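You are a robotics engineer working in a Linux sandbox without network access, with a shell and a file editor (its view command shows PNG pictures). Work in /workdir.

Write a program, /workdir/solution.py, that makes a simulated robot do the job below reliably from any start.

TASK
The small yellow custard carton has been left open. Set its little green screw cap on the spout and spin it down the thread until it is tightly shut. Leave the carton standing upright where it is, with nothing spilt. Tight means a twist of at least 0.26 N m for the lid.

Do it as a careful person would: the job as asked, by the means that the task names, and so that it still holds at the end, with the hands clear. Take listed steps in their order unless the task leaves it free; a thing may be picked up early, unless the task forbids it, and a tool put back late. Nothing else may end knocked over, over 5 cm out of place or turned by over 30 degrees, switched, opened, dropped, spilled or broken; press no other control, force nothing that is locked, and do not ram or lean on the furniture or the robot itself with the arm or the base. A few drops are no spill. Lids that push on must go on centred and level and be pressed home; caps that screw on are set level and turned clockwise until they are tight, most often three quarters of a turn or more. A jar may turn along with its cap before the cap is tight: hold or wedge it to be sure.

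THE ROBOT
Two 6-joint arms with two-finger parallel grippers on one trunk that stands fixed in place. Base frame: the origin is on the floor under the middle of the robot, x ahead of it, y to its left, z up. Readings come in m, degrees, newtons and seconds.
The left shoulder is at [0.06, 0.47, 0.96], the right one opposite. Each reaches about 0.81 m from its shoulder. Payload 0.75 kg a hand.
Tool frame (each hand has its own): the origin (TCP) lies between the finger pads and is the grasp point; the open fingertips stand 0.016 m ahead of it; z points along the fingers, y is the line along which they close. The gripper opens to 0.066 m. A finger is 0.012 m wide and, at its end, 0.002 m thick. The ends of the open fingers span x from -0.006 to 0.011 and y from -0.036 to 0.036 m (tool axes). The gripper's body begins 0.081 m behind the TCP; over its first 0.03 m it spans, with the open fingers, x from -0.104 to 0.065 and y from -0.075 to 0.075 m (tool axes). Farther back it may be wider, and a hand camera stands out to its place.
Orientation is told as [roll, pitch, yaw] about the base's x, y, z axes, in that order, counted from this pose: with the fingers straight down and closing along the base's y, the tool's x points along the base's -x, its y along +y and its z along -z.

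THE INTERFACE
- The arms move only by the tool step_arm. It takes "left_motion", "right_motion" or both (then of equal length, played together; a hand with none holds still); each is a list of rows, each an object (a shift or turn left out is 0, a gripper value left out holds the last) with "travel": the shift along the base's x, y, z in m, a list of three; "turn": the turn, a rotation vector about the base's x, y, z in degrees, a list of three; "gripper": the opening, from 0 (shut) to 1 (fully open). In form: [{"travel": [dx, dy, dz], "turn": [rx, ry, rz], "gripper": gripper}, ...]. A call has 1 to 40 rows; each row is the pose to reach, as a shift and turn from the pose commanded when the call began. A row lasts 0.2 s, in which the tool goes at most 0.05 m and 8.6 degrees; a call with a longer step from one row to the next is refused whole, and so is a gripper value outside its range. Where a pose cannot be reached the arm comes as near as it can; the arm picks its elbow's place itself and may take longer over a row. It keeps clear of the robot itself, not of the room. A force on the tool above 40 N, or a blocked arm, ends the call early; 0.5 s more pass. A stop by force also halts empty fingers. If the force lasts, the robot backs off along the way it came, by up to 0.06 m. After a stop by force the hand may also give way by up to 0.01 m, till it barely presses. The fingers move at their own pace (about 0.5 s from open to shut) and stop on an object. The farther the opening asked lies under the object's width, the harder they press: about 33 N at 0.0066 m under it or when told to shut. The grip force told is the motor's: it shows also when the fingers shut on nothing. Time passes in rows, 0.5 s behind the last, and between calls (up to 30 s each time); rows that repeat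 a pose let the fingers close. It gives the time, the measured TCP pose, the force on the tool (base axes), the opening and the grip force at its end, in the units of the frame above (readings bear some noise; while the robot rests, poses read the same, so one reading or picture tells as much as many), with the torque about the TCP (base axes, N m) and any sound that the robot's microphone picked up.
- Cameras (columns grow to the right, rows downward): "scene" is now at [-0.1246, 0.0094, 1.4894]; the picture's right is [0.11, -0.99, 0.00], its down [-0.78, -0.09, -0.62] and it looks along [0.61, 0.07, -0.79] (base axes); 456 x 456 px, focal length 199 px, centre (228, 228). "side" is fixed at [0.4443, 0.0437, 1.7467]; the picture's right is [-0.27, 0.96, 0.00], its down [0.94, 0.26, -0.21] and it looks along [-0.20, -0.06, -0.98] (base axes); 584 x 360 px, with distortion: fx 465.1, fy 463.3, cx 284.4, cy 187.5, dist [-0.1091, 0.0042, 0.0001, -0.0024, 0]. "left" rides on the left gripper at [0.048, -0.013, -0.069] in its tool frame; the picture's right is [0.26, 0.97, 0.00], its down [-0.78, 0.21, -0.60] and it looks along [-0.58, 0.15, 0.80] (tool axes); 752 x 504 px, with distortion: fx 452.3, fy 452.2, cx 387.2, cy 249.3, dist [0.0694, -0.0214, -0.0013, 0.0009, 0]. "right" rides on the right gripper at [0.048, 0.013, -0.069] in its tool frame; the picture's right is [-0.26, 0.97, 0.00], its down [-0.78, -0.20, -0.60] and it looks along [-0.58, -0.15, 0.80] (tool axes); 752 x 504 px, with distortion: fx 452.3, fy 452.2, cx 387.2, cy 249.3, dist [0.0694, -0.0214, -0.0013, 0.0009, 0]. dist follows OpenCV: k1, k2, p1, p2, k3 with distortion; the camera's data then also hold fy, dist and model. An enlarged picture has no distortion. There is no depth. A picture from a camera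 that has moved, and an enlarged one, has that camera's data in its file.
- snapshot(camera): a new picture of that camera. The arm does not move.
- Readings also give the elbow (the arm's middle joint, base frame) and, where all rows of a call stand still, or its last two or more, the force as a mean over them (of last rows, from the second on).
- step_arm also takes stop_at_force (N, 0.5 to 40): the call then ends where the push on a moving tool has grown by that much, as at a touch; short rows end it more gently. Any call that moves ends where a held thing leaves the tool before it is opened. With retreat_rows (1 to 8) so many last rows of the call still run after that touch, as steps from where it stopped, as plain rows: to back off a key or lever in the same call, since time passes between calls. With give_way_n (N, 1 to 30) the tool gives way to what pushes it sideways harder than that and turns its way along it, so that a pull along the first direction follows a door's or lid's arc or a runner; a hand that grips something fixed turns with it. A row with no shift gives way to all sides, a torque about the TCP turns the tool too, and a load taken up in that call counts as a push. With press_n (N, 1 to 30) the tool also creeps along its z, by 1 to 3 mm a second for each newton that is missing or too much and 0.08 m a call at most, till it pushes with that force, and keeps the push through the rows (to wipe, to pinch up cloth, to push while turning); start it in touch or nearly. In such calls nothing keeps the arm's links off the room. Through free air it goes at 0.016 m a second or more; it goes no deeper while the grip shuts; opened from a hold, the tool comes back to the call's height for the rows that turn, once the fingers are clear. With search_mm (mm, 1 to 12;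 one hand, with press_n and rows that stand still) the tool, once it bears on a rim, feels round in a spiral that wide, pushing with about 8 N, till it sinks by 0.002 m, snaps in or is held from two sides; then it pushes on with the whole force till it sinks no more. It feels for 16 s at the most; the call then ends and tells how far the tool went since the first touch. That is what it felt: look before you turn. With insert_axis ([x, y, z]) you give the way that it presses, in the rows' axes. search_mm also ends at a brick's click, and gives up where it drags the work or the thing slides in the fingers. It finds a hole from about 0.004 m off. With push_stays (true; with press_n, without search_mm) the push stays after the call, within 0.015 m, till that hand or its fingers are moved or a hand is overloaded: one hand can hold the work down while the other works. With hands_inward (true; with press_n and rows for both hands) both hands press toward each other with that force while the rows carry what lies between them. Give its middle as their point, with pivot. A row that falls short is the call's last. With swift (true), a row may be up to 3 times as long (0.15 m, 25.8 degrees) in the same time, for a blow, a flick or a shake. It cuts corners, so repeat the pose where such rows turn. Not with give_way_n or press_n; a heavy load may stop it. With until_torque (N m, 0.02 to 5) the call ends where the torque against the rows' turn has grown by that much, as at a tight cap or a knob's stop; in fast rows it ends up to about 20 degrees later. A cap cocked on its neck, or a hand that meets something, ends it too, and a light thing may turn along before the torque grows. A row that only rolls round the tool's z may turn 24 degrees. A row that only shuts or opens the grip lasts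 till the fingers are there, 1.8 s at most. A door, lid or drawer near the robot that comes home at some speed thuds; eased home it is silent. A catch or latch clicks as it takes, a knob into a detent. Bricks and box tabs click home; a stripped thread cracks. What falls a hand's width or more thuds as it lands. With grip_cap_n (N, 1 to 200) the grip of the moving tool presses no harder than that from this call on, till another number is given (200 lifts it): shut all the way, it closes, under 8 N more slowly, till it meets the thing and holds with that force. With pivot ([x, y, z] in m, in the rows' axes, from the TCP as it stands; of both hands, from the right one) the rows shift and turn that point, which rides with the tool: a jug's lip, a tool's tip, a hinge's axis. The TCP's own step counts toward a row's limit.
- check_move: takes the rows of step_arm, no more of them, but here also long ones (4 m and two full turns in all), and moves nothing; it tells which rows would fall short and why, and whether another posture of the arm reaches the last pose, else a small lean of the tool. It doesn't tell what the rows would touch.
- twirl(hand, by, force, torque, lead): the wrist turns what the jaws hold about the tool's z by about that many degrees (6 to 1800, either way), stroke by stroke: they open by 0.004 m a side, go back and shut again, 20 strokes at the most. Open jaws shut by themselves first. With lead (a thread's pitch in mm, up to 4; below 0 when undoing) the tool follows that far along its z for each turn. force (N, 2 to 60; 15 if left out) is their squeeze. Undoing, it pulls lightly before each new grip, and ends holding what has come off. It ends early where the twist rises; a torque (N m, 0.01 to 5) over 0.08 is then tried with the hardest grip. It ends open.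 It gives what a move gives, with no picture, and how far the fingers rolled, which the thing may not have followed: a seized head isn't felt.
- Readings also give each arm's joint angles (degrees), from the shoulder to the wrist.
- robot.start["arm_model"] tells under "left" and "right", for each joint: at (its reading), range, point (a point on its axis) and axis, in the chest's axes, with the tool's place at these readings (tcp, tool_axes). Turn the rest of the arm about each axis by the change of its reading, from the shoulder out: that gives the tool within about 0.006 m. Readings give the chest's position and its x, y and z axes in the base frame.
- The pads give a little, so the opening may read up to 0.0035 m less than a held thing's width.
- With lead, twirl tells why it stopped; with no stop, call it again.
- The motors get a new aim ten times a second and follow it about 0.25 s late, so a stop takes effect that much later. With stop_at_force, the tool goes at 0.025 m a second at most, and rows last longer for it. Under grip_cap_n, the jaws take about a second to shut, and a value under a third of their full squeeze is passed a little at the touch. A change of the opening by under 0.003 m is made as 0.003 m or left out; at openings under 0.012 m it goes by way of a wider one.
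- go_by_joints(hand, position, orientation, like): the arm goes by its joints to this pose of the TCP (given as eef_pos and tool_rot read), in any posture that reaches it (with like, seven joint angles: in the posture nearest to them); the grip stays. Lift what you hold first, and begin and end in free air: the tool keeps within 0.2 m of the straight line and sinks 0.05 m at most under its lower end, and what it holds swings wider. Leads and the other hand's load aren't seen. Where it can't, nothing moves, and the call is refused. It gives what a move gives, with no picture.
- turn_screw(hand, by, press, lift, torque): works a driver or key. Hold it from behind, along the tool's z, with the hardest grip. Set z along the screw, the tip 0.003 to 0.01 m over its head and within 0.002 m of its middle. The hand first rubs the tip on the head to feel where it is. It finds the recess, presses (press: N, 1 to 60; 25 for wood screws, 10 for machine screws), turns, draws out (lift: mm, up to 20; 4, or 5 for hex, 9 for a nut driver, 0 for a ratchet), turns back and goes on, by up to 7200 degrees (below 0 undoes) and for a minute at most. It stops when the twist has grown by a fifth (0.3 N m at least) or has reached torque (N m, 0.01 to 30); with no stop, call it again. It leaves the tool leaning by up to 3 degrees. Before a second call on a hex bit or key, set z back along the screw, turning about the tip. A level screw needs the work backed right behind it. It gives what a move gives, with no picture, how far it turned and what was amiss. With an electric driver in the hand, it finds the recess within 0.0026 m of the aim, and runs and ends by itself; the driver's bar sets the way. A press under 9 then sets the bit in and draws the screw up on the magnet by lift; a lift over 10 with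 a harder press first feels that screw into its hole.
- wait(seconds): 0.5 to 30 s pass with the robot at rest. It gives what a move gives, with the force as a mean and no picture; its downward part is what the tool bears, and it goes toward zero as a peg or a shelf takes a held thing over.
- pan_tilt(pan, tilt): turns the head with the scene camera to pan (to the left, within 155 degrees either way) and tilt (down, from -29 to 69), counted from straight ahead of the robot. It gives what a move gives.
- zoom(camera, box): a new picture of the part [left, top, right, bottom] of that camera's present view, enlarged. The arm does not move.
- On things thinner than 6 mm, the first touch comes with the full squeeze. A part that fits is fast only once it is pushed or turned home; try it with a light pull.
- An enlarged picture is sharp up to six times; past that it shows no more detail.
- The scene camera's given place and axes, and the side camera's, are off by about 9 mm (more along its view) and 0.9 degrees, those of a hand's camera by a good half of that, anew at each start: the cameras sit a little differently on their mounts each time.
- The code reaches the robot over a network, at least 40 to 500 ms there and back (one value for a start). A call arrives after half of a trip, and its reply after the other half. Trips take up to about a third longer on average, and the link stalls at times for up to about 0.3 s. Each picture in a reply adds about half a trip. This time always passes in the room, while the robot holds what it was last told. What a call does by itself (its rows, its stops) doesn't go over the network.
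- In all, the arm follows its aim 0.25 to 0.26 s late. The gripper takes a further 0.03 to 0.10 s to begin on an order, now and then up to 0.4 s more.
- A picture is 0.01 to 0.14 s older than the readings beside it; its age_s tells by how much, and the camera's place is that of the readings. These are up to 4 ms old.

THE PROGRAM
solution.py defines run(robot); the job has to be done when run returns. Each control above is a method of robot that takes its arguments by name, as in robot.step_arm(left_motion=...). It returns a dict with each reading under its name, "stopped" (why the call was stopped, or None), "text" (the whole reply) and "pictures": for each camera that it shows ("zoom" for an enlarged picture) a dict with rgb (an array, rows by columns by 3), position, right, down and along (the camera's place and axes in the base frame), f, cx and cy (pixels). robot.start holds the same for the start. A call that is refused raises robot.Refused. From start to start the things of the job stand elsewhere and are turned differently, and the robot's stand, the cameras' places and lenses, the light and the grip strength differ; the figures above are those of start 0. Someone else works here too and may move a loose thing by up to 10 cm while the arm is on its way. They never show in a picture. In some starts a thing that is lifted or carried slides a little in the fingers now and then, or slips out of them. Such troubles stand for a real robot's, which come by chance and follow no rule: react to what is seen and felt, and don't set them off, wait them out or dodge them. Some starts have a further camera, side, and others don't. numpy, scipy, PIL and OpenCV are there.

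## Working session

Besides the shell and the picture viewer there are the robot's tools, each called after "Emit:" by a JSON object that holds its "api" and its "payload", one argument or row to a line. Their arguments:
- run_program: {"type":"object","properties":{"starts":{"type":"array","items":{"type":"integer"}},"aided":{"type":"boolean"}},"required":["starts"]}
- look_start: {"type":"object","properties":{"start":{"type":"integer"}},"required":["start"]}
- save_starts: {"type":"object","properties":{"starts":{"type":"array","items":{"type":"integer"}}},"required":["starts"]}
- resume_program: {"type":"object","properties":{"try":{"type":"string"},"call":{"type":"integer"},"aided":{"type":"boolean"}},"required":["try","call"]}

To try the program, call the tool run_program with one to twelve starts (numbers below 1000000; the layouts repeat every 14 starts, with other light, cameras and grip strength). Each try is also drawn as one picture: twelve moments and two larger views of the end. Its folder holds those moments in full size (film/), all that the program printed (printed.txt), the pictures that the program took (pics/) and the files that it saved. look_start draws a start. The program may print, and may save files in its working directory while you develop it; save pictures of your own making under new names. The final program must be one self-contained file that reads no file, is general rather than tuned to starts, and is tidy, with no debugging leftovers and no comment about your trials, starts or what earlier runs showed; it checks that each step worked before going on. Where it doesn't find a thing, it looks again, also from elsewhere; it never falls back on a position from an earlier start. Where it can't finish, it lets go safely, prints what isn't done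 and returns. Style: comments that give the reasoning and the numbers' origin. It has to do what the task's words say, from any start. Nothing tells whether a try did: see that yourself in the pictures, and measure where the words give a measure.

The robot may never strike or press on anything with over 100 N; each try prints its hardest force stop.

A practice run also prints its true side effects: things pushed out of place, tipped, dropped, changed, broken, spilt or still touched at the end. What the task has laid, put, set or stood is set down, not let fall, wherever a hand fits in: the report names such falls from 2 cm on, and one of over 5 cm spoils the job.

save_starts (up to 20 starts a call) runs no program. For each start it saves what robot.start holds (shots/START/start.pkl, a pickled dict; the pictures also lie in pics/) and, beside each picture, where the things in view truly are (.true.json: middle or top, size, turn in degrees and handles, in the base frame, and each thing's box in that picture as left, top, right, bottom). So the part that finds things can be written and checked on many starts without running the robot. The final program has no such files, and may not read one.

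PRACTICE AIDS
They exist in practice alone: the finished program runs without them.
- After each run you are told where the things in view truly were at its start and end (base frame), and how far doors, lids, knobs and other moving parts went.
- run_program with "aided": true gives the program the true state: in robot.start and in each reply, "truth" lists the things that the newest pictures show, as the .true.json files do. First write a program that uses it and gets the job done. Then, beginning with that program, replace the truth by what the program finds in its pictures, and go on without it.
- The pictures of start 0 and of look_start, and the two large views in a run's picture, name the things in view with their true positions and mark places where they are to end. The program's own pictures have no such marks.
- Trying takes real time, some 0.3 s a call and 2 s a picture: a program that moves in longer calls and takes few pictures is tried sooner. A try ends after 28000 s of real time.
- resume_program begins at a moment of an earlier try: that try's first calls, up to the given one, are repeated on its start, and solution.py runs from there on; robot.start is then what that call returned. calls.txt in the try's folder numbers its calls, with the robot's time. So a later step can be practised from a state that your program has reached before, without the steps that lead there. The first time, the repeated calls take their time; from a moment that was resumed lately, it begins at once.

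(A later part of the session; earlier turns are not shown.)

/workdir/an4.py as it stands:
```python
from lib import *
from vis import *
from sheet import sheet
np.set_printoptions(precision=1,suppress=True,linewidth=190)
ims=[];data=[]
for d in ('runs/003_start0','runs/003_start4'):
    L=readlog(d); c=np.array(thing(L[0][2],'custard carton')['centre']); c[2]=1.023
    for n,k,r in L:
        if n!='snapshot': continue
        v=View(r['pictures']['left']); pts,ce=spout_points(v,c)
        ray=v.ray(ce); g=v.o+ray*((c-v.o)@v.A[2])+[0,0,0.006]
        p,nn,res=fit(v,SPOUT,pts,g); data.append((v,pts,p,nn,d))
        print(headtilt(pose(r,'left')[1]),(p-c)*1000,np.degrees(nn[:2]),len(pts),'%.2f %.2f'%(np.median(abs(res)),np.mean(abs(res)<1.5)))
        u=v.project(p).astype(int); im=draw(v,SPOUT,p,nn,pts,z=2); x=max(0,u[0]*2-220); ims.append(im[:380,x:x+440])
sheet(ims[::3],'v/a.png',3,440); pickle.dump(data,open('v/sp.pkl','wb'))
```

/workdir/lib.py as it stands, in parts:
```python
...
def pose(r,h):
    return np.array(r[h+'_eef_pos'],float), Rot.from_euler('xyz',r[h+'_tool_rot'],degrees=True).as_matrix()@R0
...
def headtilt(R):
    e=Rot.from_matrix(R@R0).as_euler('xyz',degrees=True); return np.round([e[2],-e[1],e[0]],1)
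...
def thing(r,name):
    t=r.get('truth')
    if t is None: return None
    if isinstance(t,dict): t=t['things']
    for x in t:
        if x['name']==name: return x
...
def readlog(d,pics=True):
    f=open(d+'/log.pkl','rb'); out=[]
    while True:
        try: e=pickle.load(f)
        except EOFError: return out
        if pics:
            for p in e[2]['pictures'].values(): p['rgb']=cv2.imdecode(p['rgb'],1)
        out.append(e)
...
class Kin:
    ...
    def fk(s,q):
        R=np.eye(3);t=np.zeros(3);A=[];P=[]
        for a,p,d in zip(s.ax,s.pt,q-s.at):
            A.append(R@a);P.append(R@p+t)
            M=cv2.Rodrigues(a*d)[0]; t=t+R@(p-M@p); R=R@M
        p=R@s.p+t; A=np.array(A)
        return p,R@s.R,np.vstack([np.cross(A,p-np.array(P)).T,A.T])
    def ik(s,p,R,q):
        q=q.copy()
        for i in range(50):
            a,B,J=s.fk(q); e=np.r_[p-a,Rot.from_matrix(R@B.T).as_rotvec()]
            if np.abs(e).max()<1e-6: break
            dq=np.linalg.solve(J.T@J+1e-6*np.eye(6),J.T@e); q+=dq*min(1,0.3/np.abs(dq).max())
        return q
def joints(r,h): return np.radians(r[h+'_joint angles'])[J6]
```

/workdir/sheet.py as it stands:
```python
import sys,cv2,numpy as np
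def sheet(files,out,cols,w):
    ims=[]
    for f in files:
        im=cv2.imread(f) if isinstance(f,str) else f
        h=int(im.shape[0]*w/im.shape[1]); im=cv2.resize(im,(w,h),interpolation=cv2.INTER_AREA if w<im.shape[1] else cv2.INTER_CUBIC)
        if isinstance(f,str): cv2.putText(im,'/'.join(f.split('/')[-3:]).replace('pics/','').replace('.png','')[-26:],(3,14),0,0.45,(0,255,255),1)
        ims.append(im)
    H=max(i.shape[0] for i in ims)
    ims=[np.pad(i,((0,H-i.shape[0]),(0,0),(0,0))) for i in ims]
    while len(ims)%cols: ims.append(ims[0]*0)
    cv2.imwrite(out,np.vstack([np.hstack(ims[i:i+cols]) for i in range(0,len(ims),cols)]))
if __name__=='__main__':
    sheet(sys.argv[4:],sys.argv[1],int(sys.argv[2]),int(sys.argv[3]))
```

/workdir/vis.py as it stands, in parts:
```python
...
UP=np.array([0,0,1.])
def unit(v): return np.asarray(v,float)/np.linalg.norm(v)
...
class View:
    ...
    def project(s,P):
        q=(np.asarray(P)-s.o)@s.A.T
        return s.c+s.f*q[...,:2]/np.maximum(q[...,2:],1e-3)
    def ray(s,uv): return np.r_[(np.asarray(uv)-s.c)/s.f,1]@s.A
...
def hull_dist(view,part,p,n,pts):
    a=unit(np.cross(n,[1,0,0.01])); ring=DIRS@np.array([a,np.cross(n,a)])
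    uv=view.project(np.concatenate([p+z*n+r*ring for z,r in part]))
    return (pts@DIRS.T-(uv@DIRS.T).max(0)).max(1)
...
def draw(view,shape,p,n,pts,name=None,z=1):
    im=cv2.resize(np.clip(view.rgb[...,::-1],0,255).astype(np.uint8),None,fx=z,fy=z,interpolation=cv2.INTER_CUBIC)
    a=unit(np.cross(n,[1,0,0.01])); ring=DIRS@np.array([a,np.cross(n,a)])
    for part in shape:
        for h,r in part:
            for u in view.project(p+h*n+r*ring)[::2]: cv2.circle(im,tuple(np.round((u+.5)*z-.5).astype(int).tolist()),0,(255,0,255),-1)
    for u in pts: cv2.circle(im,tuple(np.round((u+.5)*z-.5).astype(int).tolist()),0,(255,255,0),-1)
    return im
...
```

View /workdir/v/a.png

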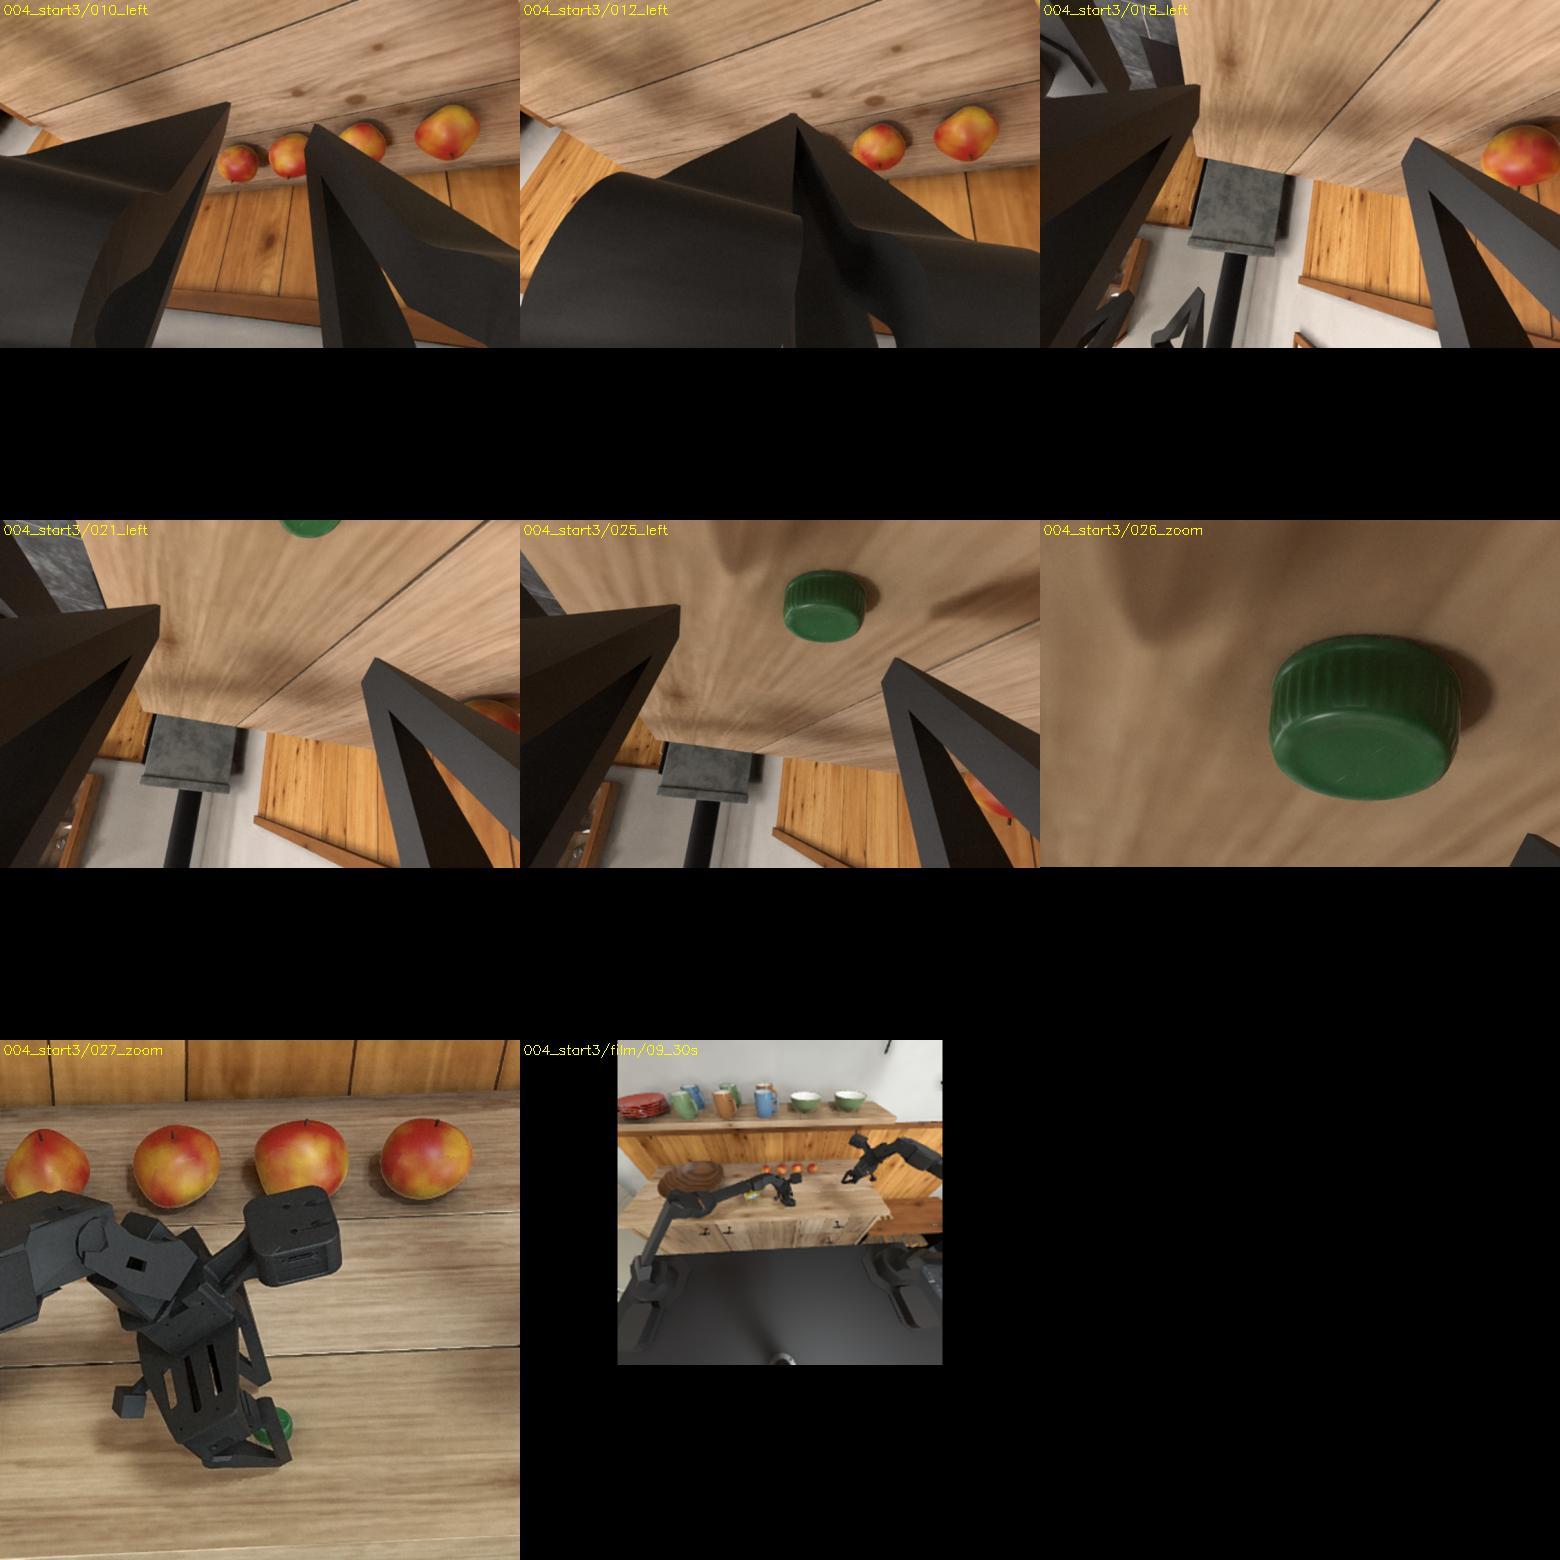

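```bash
cd /workdir; sed -i "s/        if n!='snapshot': continue/        if n!='snapshot': last=r; continue/; s/pose(r,'left')/pose(last,'left')/" an4.py; python3 an4.py
```

```text
[-45.6  32.8  -1.1] [ 5.3 -4.2 -0.8] [-0.  -0.7] 248 0.45 0.75
[-31.   33.6  -0.4] [ 3.8 -2.4 -3.2] [-0.9  0.5] 217 0.37 0.84
[-16.2  34.9  -0.6] [ 3.3 -0.4 -5.9] [2.7 4.3] 232 0.47 0.78
[-1.1 35.2 -0.4] [ 2.2  0.2 -8.4] [ 2.9 -2.1] 206 0.50 0.86
[-16.6  33.6   1. ] [ 3.  -0.3 -4.6] [4.5 0.4] 247 0.71 0.64
[-31.2  33.    0.2] [ 4.9 -1.5 -3. ] [2.1 3. ] 222 0.41 0.77
[-45.5  32.8  -1.3] [ 4.9 -4.  -0.7] [-1.1 -0.9] 249 0.33 0.78
[-60.4  33.9  -1.6] [ 7.9 -6.1 -0.3] [3.5 2.7] 184 0.52 0.78
[-75.3  34.9  -1.3] [ 6.  -6.9  1.4] [-1.1  0.8] 80 0.41 0.78
[-90.3  34.8  -1.9] [ 4.7 -8.3  2. ] [-2.4  1.5] 100 0.28 0.69
[-74.7  33.3  -3.2] [ 4.3 -3.7  2.5] [-3.5  5.4] 142 0.43 0.66
[-60.1  33.1  -2.4] [ 6.6 -5.   1.3] [ 1.4 -0.2] 171 0.56 0.71
[-45.6  33.1  -1.1] [ 5.  -4.1 -0.5] [-0.9 -0.6] 258 0.41 0.74
[-43.   32.8  -0.8] [ 2.1  0.5 -6.4] [ 0.7 -3.1] 147 0.40 0.79
[-28.4  33.7  -0.2] [-0.4  3.  -5.7] [ 2.2 -2.3] 134 0.59 0.72
[-13.2  34.7  -0.3] [ 3.1  3.2 -8. ] [ 7.6 -0.8] 144 0.87 0.73
[ 1.4 34.7 -0.1] [-0.2  4.4 -7. ] [3.5 2.2] 147 0.53 0.73
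[-13.8  33.3   0.9] [ 3.2  3.1 -6.9] [ 1.2 -3.4] 105 0.34 0.83
[-28.6  32.6   0.3] [ 0.6  2.9 -5.2] [-0.  -3.6] 122 0.47 0.75
[-43.   32.8  -0.8] [ 2.6  0.2 -6.6] [ 0.8 -3.7] 141 0.34 0.79
[-57.2  33.8  -1.6] [ 0.4  0.8 -5.8] [-1.9 -2.2] 222 0.48 0.82
[-72.4  34.8  -1.6] [-8.6 11.4 26.6] [  6.  -29.9] 43 1.47 0.51
[-87.1  34.7  -1.6] [ 2.  11.2 25.9] [ 12.5 -27.1] 29 2.57 0.28
[-71.9  33.2  -3. ] [-0.8  1.4 -3.7] [-1.8 -1.3] 281 0.83 0.71
[-57.5  32.9  -1.8] [-0.1  1.2 -5. ] [-1.5 -2.1] 227 0.46 0.84
[-42.9  32.6  -0.8] [ 2.1  0.3 -6.1] [ 1.1 -3.6] 146 0.40 0.78
```

View /workdir/v/a.png

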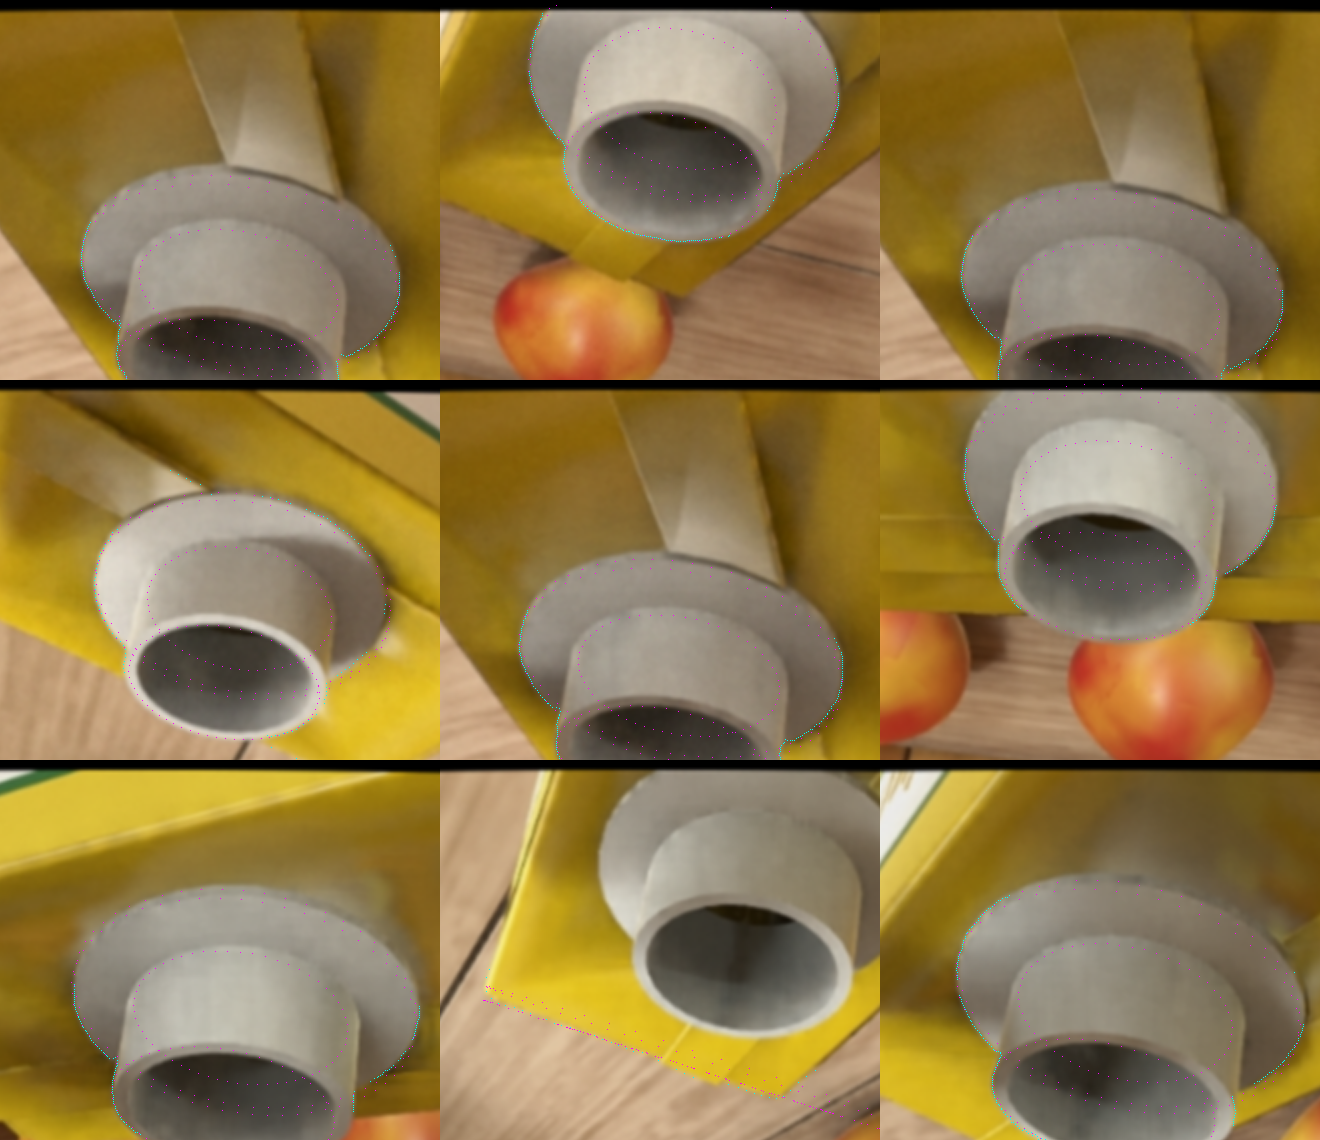

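```bash
cd /workdir; cat >> vis.py <<'E'
SP=dict(ri=0.0096,ro=0.011,h=0.011,rf=0.0175,t=0.001)
def frame(n):
    a=unit(np.cross(n,[1,0,0.01])); return np.array([a,np.cross(n,a),n])
def spout_edges(view,p,n,S=SP,hide=None):
    """samples: object points, tangents, kind (0 bore, 1 rim, 2 flange)"""
    F=frame(n); eye=(view.o-p)@F.T; d=DIRS[::2]; near=d@unit(eye[:2])
    out=[]
    for kind,r,z in ((0,S['ri'],0*near),(1,S['ro'],0*near),(2,S['rf'],-S['h']-S['t']*(near>0))):
        X=np.c_[r*d,z]; ok=np.ones(len(d),bool)
        if kind==1: ok=near<0.1
        if kind==2: ok=hull_dist(view,[(-S['h'],S['ro']*1.06),(0,S['ro'])],p,n,view.project(p+X@F))>0.0008*view.f/np.linalg.norm(eye)
        out.append(np.c_[X,-d[:,1],d[:,0],0*near,0*near+kind][ok])
    return np.concatenate(out)
def edge_geometry(view,p,n,E):
    F=frame(n); u=view.project(p+E[:,:3]@F); t=view.project(p+(E[:,:3]+1e-4*E[:,3:6])@F)-u
    t/=np.linalg.norm(t,axis=1)[:,None]
    return u,np.c_[-t[:,1],t[:,0]]
def channels(view):
    if not hasattr(view,'ch'):
        c=view.rgb; L=np.log(c.mean(2)+12); Y=np.log((c[...,0]+c[...,1])/2+12)-np.log(c[...,2]+12)
        view.ch=[L,Y,Y]
    return view.ch
def spout_coarse(view,guess,n,reach=0.03,depths=np.arange(-5,6)*0.035):
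    depth=(guess-view.o)@view.A[2]; px=view.f/depth*1e-3
    k=min(1,2.2/px); G=[]
    for c in channels(view)[:2]:
        c=cv2.GaussianBlur(cv2.resize(c,None,fx=k,fy=k,interpolation=cv2.INTER_AREA),(0,0),1.0); G.append(np.gradient(c)[::-1])
    m=int(reach*1e3*px*k); pad=m+int(60*px*k)+200
    G=[[np.pad(g,pad) for g in gg] for gg in G]; best=(-1,None)
    for s in depths:
        p=view.o+(guess-view.o)*np.exp(s); E=spout_edges(view,p,n); u,nr=edge_geometry(view,p,n,E)
        acc=np.zeros((2*m+1,2*m+1),np.float32)
        for (x,y),(a,b),kind in zip(np.round((u+.5)*k-.5).astype(int)+pad,nr,E[:,6]):
            gx,gy=(g[y-m:y+m+1,x-m:x+m+1] for g in G[int(kind>0)])
            if gx.shape!=acc.shape: continue
            acc+=np.clip(np.maximum(gx*a+gy*b,0)-np.abs(gx*b-gy*a),0,0.05)
        acc/=0.05*len(E); y,x=np.unravel_index(acc.argmax(),acc.shape)
        if acc[y,x]>best[0]: best=(acc[y,x],view.o+view.ray(view.project(p)+np.array([x-m,y-m])/k)*depth*np.exp(s))
    return best
def find_edges(view,p,n,E,w):
    u,nr=edge_geometry(view,p,n,E); t=np.arange(-w-1,w+1.01,.5); P=u[:,None]+t[:,None]*nr[:,None]
    L,Y=(map_coordinates(c,[P[...,1],P[...,0]],order=1,mode='nearest') for c in channels(view)[:2])
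    prof=np.where(E[:,6:]>0,Y,L); g=prof[:,4:]-prof[:,:-4]; t=t[2:-2]
    i=g.argmax(1); j=np.arange(len(i)); ok=(i>0)&(i<len(t)-1)&(g[j,i]>0.04); i=np.clip(i,1,len(t)-2)
    off=t[i]+.25*(g[j,i-1]-g[j,i+1])/np.minimum(g[j,i-1]-2*g[j,i]+g[j,i+1],-1e-6)
    H,W=view.rgb.shape[:2]; ok&=(u.min(1)>w+6)&(u[:,0]<W-w-6)&(u[:,1]<H-w-6)
    return E[ok],(u+off[:,None]*nr)[ok],nr[ok]
def spout_fit(view,p,n=UP,lean=5.):
    px=view.f/((p-view.o)@view.A[2])*1e-3; n0=n
    for w in (1.2,0.8,0.5,0.4):
        E0=spout_edges(view,p,n); E,pts,nr=find_edges(view,p,n,E0,max(2,round(w*px)))
        F=frame(n); un=lambda x:(p+x[:3]*1e-3,unit(n+np.radians(x[3:])@F[:2]))
        def f(x):
            q,m=un(x); return np.r_[((view.project(q+E[:,:3]@frame(m))-pts)*nr).sum(1)/px,np.degrees(m-n0)*0.3/lean]
        s=least_squares(f,np.zeros(5),loss='cauchy',f_scale=w/5,max_nfev=20); p,n=un(s.x)
    res=s.fun[:-3]
    return p,n,np.sum(np.abs(res)<0.15)/len(E0),(E,pts,nr,res)
E
cat > an4.py <<'E'
from lib import *
from vis import *
import vis
from sheet import sheet
np.set_printoptions(precision=1,suppress=True,linewidth=190)
V=[]
for d in ('runs/003_start0','runs/003_start4'):
    L=readlog(d); c=np.array(thing(L[0][2],'custard carton')['centre']); c[2]=1.023
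    for n,k,r in L:
        if n!='snapshot': last=r; continue
        v=View(r['pictures']['left']); sc,g=spout_coarse(v,c,UP); V.append((v,g,c,last,sc))
for it in range(3):
    data=[(v,)+spout_fit(v,g) for v,g,c,last,sc in V]
    keys=['ri','ro','h','t']
    def f(x):
        out=[]
        for i,(v,p,n,q,(E,pts,nr,res)) in enumerate(data):
            y=x[4+5*i:9+5*i]; m=unit(n+np.radians(y[3:])@frame(n)[:2]); X=E[:,:3].copy()
            X[E[:,6]==0]*=1+x[0]*1e-3/SP['ri']; X[E[:,6]==1]*=1+x[1]*1e-3/SP['ro']; X[E[:,6]==2,2]-=x[2]*1e-3; X[X[:,2]<-SP['h']-x[2]*1e-3-1e-7,2]-=x[3]*1e-3
            out.append(((v.project(p+y[:3]*1e-3+X@frame(m))-pts)*nr).sum(1)/5)
        return np.concatenate(out)
    x=least_squares(f,np.zeros(4+5*len(data)),loss='cauchy',f_scale=.08,max_nfev=15).x
    for k,dx in zip(keys,x): SP[k]+=dx*1e-3
    print({k:round(v*1e3,2) for k,v in SP.items()})
ims=[]
for v,g,c,last,sc in V:
    p,nn,q,(E,pts,nr,res)=spout_fit(v,g); R=pose(last,'left')[1]
    print(headtilt(R),(p-c)*1000,'tool',(p-c)@R*1000,np.degrees(nn[:2]),'coarse %.2f q %.2f'%(sc,q))
    u=v.project(p).astype(int); im=draw(v,[],p,nn,pts[abs(res)<.15],z=2); x=max(0,u[0]*2-220);y=max(0,u[1]*2-260); ims.append(im[y:y+360,x:x+440])
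sheet(ims[::5],'v/a.png',3,440)
E
time python3 an4.py
```

```text
{'ri': np.float64(9.84), 'ro': np.float64(11.57), 'h': np.float64(11.01), 'rf': 17.5, 't': np.float64(0.68)}
{'ri': np.float64(10.06), 'ro': np.float64(11.86), 'h': np.float64(10.81), 'rf': 17.5, 't': np.float64(0.95)}
{'ri': np.float64(10.08), 'ro': np.float64(11.87), 'h': np.float64(10.8), 'rf': 17.5, 't': np.float64(0.98)}
[-45.6  32.8  -1.1] [ 4.7 -3.2 -0.8] tool [-4.2  1.2  3.7] [-0.7  2.6] coarse 0.93 q 0.88
[-31.   33.6  -0.4] [ 3.4 -1.9 -3. ] tool [-1.6  0.1  4.7] [-0.1  2.2] coarse 0.87 q 0.68
[-16.2  34.9  -0.6] [ 2.3 -0.8 -6. ] tool [ 1.5 -0.1  6.3] [0.4 1.7] coarse 0.84 q 0.68
[-1.1 35.2 -0.4] [ 0.9  0.8 -8.1] tool [4.  0.9 7.1] [1.  1.4] coarse 0.80 q 0.65
[-16.6  33.6   1. ] [ 2.2  0.1 -5.1] tool [1.1 0.7 5.4] [0.4 1.7] coarse 0.87 q 0.78
[-31.2  33.    0.2] [ 3.7 -1.4 -2.8] tool [-1.7  0.7  4.5] [0.  2.1] coarse 0.92 q 0.76
[-45.5  32.8  -1.3] [ 4.6 -3.  -0.7] tool [-4.1  1.3  3.5] [-0.7  2.6] coarse 0.93 q 0.86
[-60.4  33.9  -1.6] [ 5.8 -4.9  0.1] tool [-6.   2.7  3.8] [-1.   2.8] coarse 0.91 q 0.88
[-75.3  34.9  -1.3] [ 5.8 -6.8  0.8] tool [-7.   3.9  3.9] [-0.9  2.9] coarse 0.92 q 0.90
[-90.3  34.8  -1.9] [ 4.8 -8.7  1.2] tool [-7.8  4.9  3.8] [-0.9  3.2] coarse 0.93 q 0.85
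[-74.7  33.3  -3.2] [ 5.1 -6.5  1.5] tool [-7.2  3.4  2.8] [-1.1  3. ] coarse 0.92 q 0.90
[-60.1  33.1  -2.4] [ 5.8 -4.5  0.8] tool [-6.1  2.9  2.9] [-1.1  2.9] coarse 0.91 q 0.90
[-45.6  33.1  -1.1] [ 4.7 -3.2 -0.6] tool [-4.3  1.2  3.5] [-0.7  2.5] coarse 0.93 q 0.86
[-43.   32.8  -0.8] [ 0.1  3.1 -5. ] tool [4.4 2.4 3.1] [0.7 0.5] coarse 0.86 q 0.86
[-28.4  33.7  -0.2] [ 0.3  3.5 -5.9] tool [4.5 3.3 4.1] [0.9 0.1] coarse 0.88 q 0.73
[-13.2  34.7  -0.3] [ 0.4  3.5 -7.4] tool [4.5 3.6 5.8] [1.1 0.1] coarse 0.80 q 0.69
[ 1.4 34.7 -0.1] [ 0.1  3.7 -7.3] tool [4.  3.7 6.1] [1.3 0. ] coarse 0.84 q 0.70
[-13.8  33.3   0.9] [ 0.6  4.2 -5.6] tool [3.4 4.1 4.5] [1.  0.1] coarse 0.85 q 0.66
[-28.6  32.6   0.3] [ 0.3  3.9 -5.1] tool [4.1 3.6 3.4] [1.  0.1] coarse 0.87 q 0.73
[-43.   32.8  -0.8] [ 0.1  3.2 -5.1] tool [4.5 2.5 3.1] [0.7 0.4] coarse 0.87 q 0.83
[-57.2  33.8  -1.6] [ 0.   2.6 -5.1] tool [4.7 1.5 3. ] [0.6 0.7] coarse 0.91 q 0.95
[-72.4  34.8  -1.6] [-0.2  2.2 -5.2] tool [4.8 0.6 3. ] [0.6 0.7] coarse 0.85 q 0.86
[-87.1  34.7  -1.6] [-0.3  2.3 -4.4] tool [ 4.4 -0.2  2.4] [0.6 0.8] coarse 0.85 q 0.85
[-71.9  33.2  -3. ] [-0.5  2.5 -3.6] tool [4.1 0.4 1.6] [0.5 0.7] coarse 0.92 q 0.94
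[-57.5  32.9  -1.8] [-0.3  2.8 -4.5] tool [4.6 1.4 2.4] [0.5 0.7] coarse 0.85 q 0.92
[-42.9  32.6  -0.8] [-0.1  3.  -4.7] tool [4.4 2.2 2.8] [0.8 0.4] coarse 0.87 q 0.81
real	0m18.573s
user	0m21.896s
sys	0m0.356s
```

```bash
cd /workdir; sed -i "s/^SP=.*/SP=dict(ri=0.01008,ro=0.01187,h=0.0108,rf=0.0175,t=0.001)/" vis.py; cat > an2.py <<'E'
from lib import *
import sys
from scipy.optimize import least_squares
np.set_printoptions(precision=2,suppress=True,linewidth=190)
for d in sys.argv[1:]:
    L=readlog(d,False); h='left'; K=Kin(L[0][2],h)
    cp,cR=pose(L[0][2],h); qc=joints(L[0][2],h); calls=[]
    for n,k,r in L[1:]:
        if n!='step_arm' or 'left_motion' not in k: continue
        path=[]
        for row in k['left_motion']:
            p=cp+row['travel']; R=Rot.from_rotvec(row['turn'],degrees=True).as_matrix()@cR; qc=K.ik(p,R,qc); path.append((np.degrees(qc),np.linalg.inv(K.fk(qc)[2]),R))
        cp,cR=p,R; hold=sum(row==x for x in k['left_motion'])-1
        calls.append((path,np.degrees(K.ik(*pose(r,h),joints(r,h))),hold,K.fk(qc)[2]))
    def f(x,full=False):
        q=np.degrees(joints(L[0][2],h)); out=[]
        for path,qm,hold,J in calls:
            for c,Ji,R in path:
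                c=c+Ji@np.r_[np.degrees(x[12:15]*1e-3),R@x[15:18]+x[18:21]]+x[6:12]
                q=np.clip(q,c-x[:6],c+x[:6])
            out.append(q-qm); q=qm
        out=np.array(out)
        return out if full else np.r_[out.ravel(),x[6:]*0.02]
    for name,free in (('bias only',range(12)),('bias+tool rot',list(range(12))+[15,16,17]),('all',range(21))):
        free=list(free); x=np.r_[np.ones(6)*.3,np.zeros(15)]
        def g(y): x[free]=y; return f(x)
        x[free]=least_squares(g,x[free],loss='soft_l1',f_scale=.1).x; e=f(x,True)
        cart=np.array([c[3]@np.radians(a) for c,a in zip(calls,e)])[:,:3]*1e3
        print(name,'play',x[:6],'bias',x[6:12],'off',x[12:],'\n    sd',e.std(0),'cart',cart.std(0))
    print(pose(L[0][2],h)[0],L[0][2]['left_tool_rot'])
E
python3 an2.py runs/003_start0 runs/003_start4
```

```text
bias only play [0.19 1.09 0.4  0.15 0.43 0.26] bias [-0.49  0.55  0.23  1.3   0.41 -0.94] off [0. 0. 0. 0. 0. 0. 0. 0. 0.] 
    sd [0.17 0.34 0.56 0.46 0.76 0.48] cart [0.75 0.85 1.54]
bias+tool rot play [0.19 1.09 0.36 0.17 0.33 0.28] bias [ 0.02  0.74 -0.08 -0.19  0.75  0.07] off [ 0.    0.    0.    1.17 -0.18 -0.05  0.    0.    0.  ] 
    sd [0.12 0.14 0.26 0.23 0.26 0.24] cart [0.73 0.64 1.04]
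all play [0.2  1.12 0.39 0.17 0.33 0.25] bias [-0.25  1.01  0.26  0.06  0.14 -0.01] off [-2.09 -0.1   4.08  1.31 -0.67  0.02  0.49  0.1  -0.02] 
    sd [0.08 0.11 0.25 0.2  0.27 0.21] cart [0.5  0.47 1.03]
[0.26 0.12 1.13] [0.5, 0.3, -0.1]
bias only play [0.13 1.2  0.47 0.15 0.33 0.22] bias [-0.43  0.69  0.32  1.14  0.18 -0.76] off [0. 0. 0. 0. 0. 0. 0. 0. 0.] 
    sd [0.11 0.38 0.6  0.32 0.67 0.39] cart [0.69 0.82 1.71]
bias+tool rot play [0.13 1.18 0.46 0.16 0.28 0.26] bias [-0.06  0.8   0.2  -0.    0.32 -0.53] off [ 0.    0.    0.    0.91 -0.   -0.43  0.    0.    0.  ] 
    sd [0.1  0.22 0.37 0.21 0.26 0.2 ] cart [0.56 0.63 1.06]
all play [0.15 1.21 0.47 0.2  0.31 0.25] bias [-0.41  1.04  0.45 -0.08 -0.03  0.18] off [-3.08 -2.01  3.61  0.79 -0.54  0.13  0.12  0.35 -0.52] 
    sd [0.06 0.14 0.24 0.19 0.21 0.19] cart [0.48 0.55 1.03]
[0.26 0.13 1.13] [0.4, 0.4, -0.1]
```

```bash
cd /workdir; cat > an3.py <<'E'
from lib import *
from vis import *
np.set_printoptions(precision=2,suppress=True,linewidth=190)
s=pickle.load(open('shots/0/start.pkl','rb'))
pic=s['pictures']['left']; p,R=pose(s,'left')
Kc=np.array([[pic['f'],0,pic['cx']],[0,pic['fy'],pic['cy']],[0,0,1]]); C=R.T@np.array([pic['right'],pic['down'],pic['along']]).T
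def ray(a): return np.r_[cv2.undistortPoints(np.array([[a]],float),Kc,pic['dist'])[0,0],1]@C.T
def pl(a,b): return unit(np.cross(ray(a),ray(b)))
M=np.array([1,-1,1])
for name,l,r in (('B',((243,166),(120,400)),((537,236),(575,404))),('C',((236,119),(60,133)),((566,201),(720,278)))):
    d=unit(np.cross(pl(*l)*M,pl(*r))); print(name,d/-d[2])
    if name=='B':
        for q in (l,r): d=np.cross(pl(*q),[0,1,0]); print(d/-d[2])
E
python3 an3.py; python3 -c "
import cv2,numpy as np
a=cv2.imread('shots/0/pics/000_left.png'); b=cv2.imread('runs/004_start3/pics/010_left.png')
f=lambda im,x,y:cv2.resize(cv2.convertScaleAbs(im[y:y+110,x:x+130],alpha=2),None,fx=3,fy=3,interpolation=cv2.INTER_CUBIC)
cv2.imwrite('v/a.png',np.hstack([f(a,160,100),f(a,500,175),f(b,260,130),f(b,400,160)]))"
```

```text
B [-0.36  0.1  -1.  ]
[-0.06  0.   -1.  ]
[-0.22  0.   -1.  ]
C [ 0.25  0.31 -1.  ]
```

View /workdir/v/a.png

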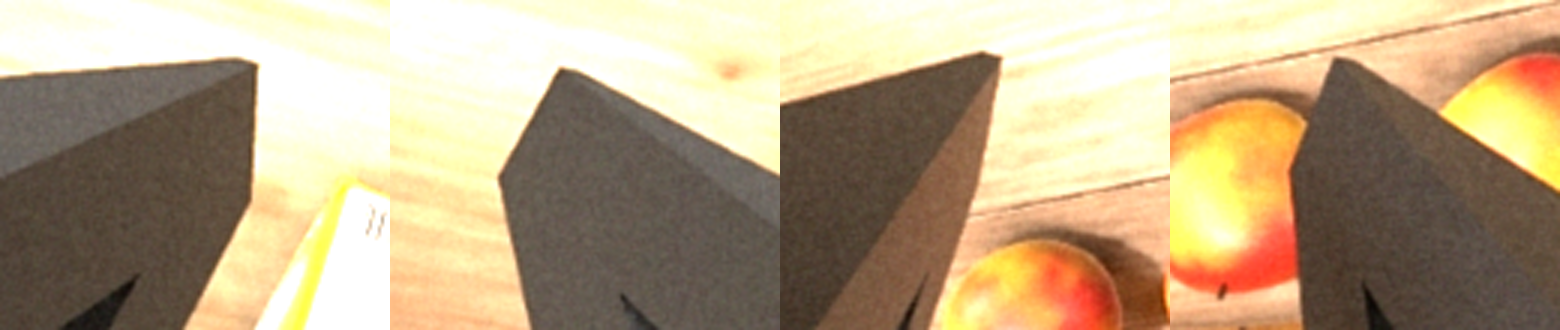

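```bash
cd /workdir; cat >> vis.py <<'E'
FG=np.array([4.9,-0.2,0.03,0.25,0.31,2.0,0.0,0.0])
def finger_edges(gap,G=FG):
    out=[]; s=np.linspace(0.15,0.85,10)[:,None]; L=0.016
    a=np.array([G[0]*1e-3,gap/2+G[6]*1e-3,0.016]); b=a*[-1,1,1]+[0,0,G[7]*1e-3]; c=a+[0,G[5]*1e-3,0]
    for side in (1,-1):
        for u,v in ((b+L*np.array([G[1],G[2],-1]),b),(b,a),(c,c+L*np.array([G[3],G[4],-1]))):
            out.append(np.c_[(u+s*(v-u))*[1,side,1],np.tile(-side*unit(v-u)*[1,side,1],(10,1)),0*s])
    return np.concatenate(out)
def geom(view,p,F,E):
    u=view.project(p+E[:,:3]@F); t=view.project(p+(E[:,:3]+1e-4*E[:,3:6])@F)-u
    t/=np.linalg.norm(t,axis=1)[:,None]
    return u,np.c_[-t[:,1],t[:,0]]
def search(view,u,nr,kind,w,least=0.04):
    t=np.arange(-w-1,w+1.01,.5); P=u[:,None]+t[:,None]*nr[:,None]
    L,Y=(map_coordinates(c,[P[...,1],P[...,0]],order=1,mode='nearest') for c in channels(view)[:2])
    prof=np.where(kind[:,None]>0,Y,L); g=prof[:,4:]-prof[:,:-4]; t=t[2:-2]
    i=g.argmax(1); j=np.arange(len(i)); ok=(i>0)&(i<len(t)-1)&(g[j,i]>least); i=np.clip(i,1,len(t)-2)
    off=t[i]+.25*(g[j,i-1]-g[j,i+1])/np.minimum(g[j,i-1]-2*g[j,i]+g[j,i+1],-1e-6)
    return u+off[:,None]*nr,ok
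def finger_fit(view,p,R,gap,G=FG):
    E=finger_edges(gap,G); F=R.T; px=view.f/0.095*1e-3
    for w in (12,5,2,1,0.6):
        u,nr=geom(view,p,F,E); pts,ok=search(view,u,nr,E[:,6],round(w*px))
        f=lambda x:((view.project(p+x*1e-3+E[:,:3]@F)-pts)*nr).sum(1)[ok]/px
        s=least_squares(f,np.zeros(3),loss='soft_l1',f_scale=w/10); p=p+s.x*1e-3
    return p,np.sum(abs(s.fun)<0.2)/len(E),(pts,nr,ok)
E
cat > an3.py <<'E'
from lib import *
from vis import *
np.set_printoptions(precision=2,suppress=True,linewidth=190)
V=[]
for i in range(20):
    s=pickle.load(open(f'shots/{i}/start.pkl','rb'))
    for h in ('left','right'): V.append((View(s['pictures'][h]),)+pose(s,h)+(s[h+'_finger_gap'],f'{i}{h}'))
for n,k,r in readlog('runs/004_start3'):
    if n=='step_arm': last=r
    if n=='snapshot' and last['left_finger_gap']>.01: V.append((View(r['pictures']['left']),)+pose(last,'left')+(last['left_finger_gap'],'r4'))
G=FG.copy()
for it in range(3):
    D=[finger_fit(v,p,R,g,G) for v,p,R,g,_ in V]
    def f(x):
        return np.concatenate([((v.project(d[0]+x[8+3*i:11+3*i]*1e-3+finger_edges(g,x[:8])[:,:3]@R.T)-d[2][0])*d[2][1]).sum(1)[d[2][2]]/4.7 for i,((v,p,R,g,_),d) in enumerate(zip(V,D))]+[x[6:8]*3])
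    G=least_squares(f,np.r_[G,np.zeros(3*len(V))],loss='soft_l1',f_scale=.1,max_nfev=8).x[:8]; print(np.array2string(G,precision=3))
O=[]
for v,p,R,g,nm in V:
    q,sc,_=finger_fit(v,p,R,g,G); O.append((q-p)@R*1e3); print(nm,g,O[-1],'%.2f'%sc,end=' | ')
print(np.mean(O[:40],0),np.std(O[:40],0))
E
time python3 an3.py
```

```text
[ 4.911 -0.308  0.075  0.226  0.361  2.041  0.017  0.047]
[ 4.976 -0.328  0.082  0.207  0.415  1.519  0.015  0.04 ]
[ 4.988 -0.329  0.082  0.204  0.422  1.445  0.016  0.031]
0left 0.0659 [3.91 1.68 0.86] 1.00 | 0right 0.0659 [-2.3   2.88  3.26] 1.00 | 1left 0.0659 [2.28 0.01 6.28] 0.77 | 1right 0.0659 [ 9.    0.58 -3.83] 1.00 | 2left 0.066 [1.95 0.15 7.22] 1.00 | 2right 0.066 [ 5.74 -4.11 -2.99] 1.00 | 3left 0.066 [ 2.39 -0.09  1.43] 1.00 | 3right 0.066 [ 0.36 -2.01 -3.87] 1.00 | 4left 0.0659 [ 9.85 -1.1  -1.91] 1.00 | 4right 0.0659 [3.19 6.86 2.02] 1.00 | 5left 0.0659 [ 3.24 -3.46 -2.89] 0.95 | 5right 0.0659 [-7.59 -0.48  9.49] 0.77 | 6left 0.066 [ 9.19 -0.58  0.23] 0.85 | 6right 0.066 [ 7.59 -2.42 -0.69] 0.78 | 7left 0.0659 [ 8.35 -4.87 -2.54] 0.67 | 7right 0.0659 [ 4.62 -1.22  3.94] 1.00 | 8left 0.0661 [-0.08  3.37  1.29] 0.97 | 8right 0.0661 [-4.3  -4.05 -3.65] 0.83 | 9left 0.066 [ 6.14 -2.19 -0.56] 0.95 | 9right 0.066 [ 3.46  1.16 -4.43] 0.67 | 10left 0.066 [ 5.8  -1.55  6.29] 0.97 | 10right 0.066 [-3.78 -1.5  12.43] 1.00 | 11left 0.066 [ 1.24 -1.23  7.98] 0.82 | 11right 0.066 [ 3.44 -0.92 -5.02] 1.00 | 12left 0.066 [5.78 3.06 1.84] 0.95 | 12right 0.066 [-4.74 -2.43 -1.95] 1.00 | 13left 0.0661 [ 0.64 -0.75  0.38] 0.90 | 13right 0.0661 [ 4.41 -3.65 -6.66] 0.88 | 14left 0.066 [ 4.61 -5.   -2.23] 1.00 | 14right 0.066 [5.46 2.78 1.71] 1.00 | 15left 0.066 [ 7.55 -2.1  -1.67] 1.00 | 15right 0.066 [7.47 3.44 4.04] 1.00 | 16left 0.066 [3.2  0.05 6.09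] 1.00 | 16right 0.066 [ 3.98  3.74 -5.03] 0.67 | 17left 0.0659 [2.91 1.75 1.56] 1.00 | 17right 0.0659 [ 3.29 -2.65  1.67] 1.00 | 18left 0.066 [ 5.2  -1.42  2.72] 0.52 | 18right 0.066 [-0.89 -4.92  4.55] 1.00 | 19left 0.0661 [-2.95  1.3   8.17] 0.67 | 19right 0.0661 [1.16 3.54 1.88] 0.37 | r4 0.066 [ 2.67 -0.05  1.4 ] 0.95 | r4 0.046 [ 2.81 -0.01  1.3 ] 1.00 | r4 0.026 [2.78 0.07 1.3 ] 0.97 | r4 0.066 [ 2.74 -0.16  1.37] 0.98 | r4 0.066 [ 3.12 -0.19  1.35] 0.87 | r4 0.066 [ 3.07 -0.19  1.22] 1.00 | r4 0.066 [2.93 0.   1.36] 1.00 | r4 0.066 [ 3.13 -0.    1.6 ] 1.00 | [ 3.02 -0.46  1.19] [4.02 2.74 4.41]
real	0m17.840s
user	0m19.327s
sys	0m0.451s
```

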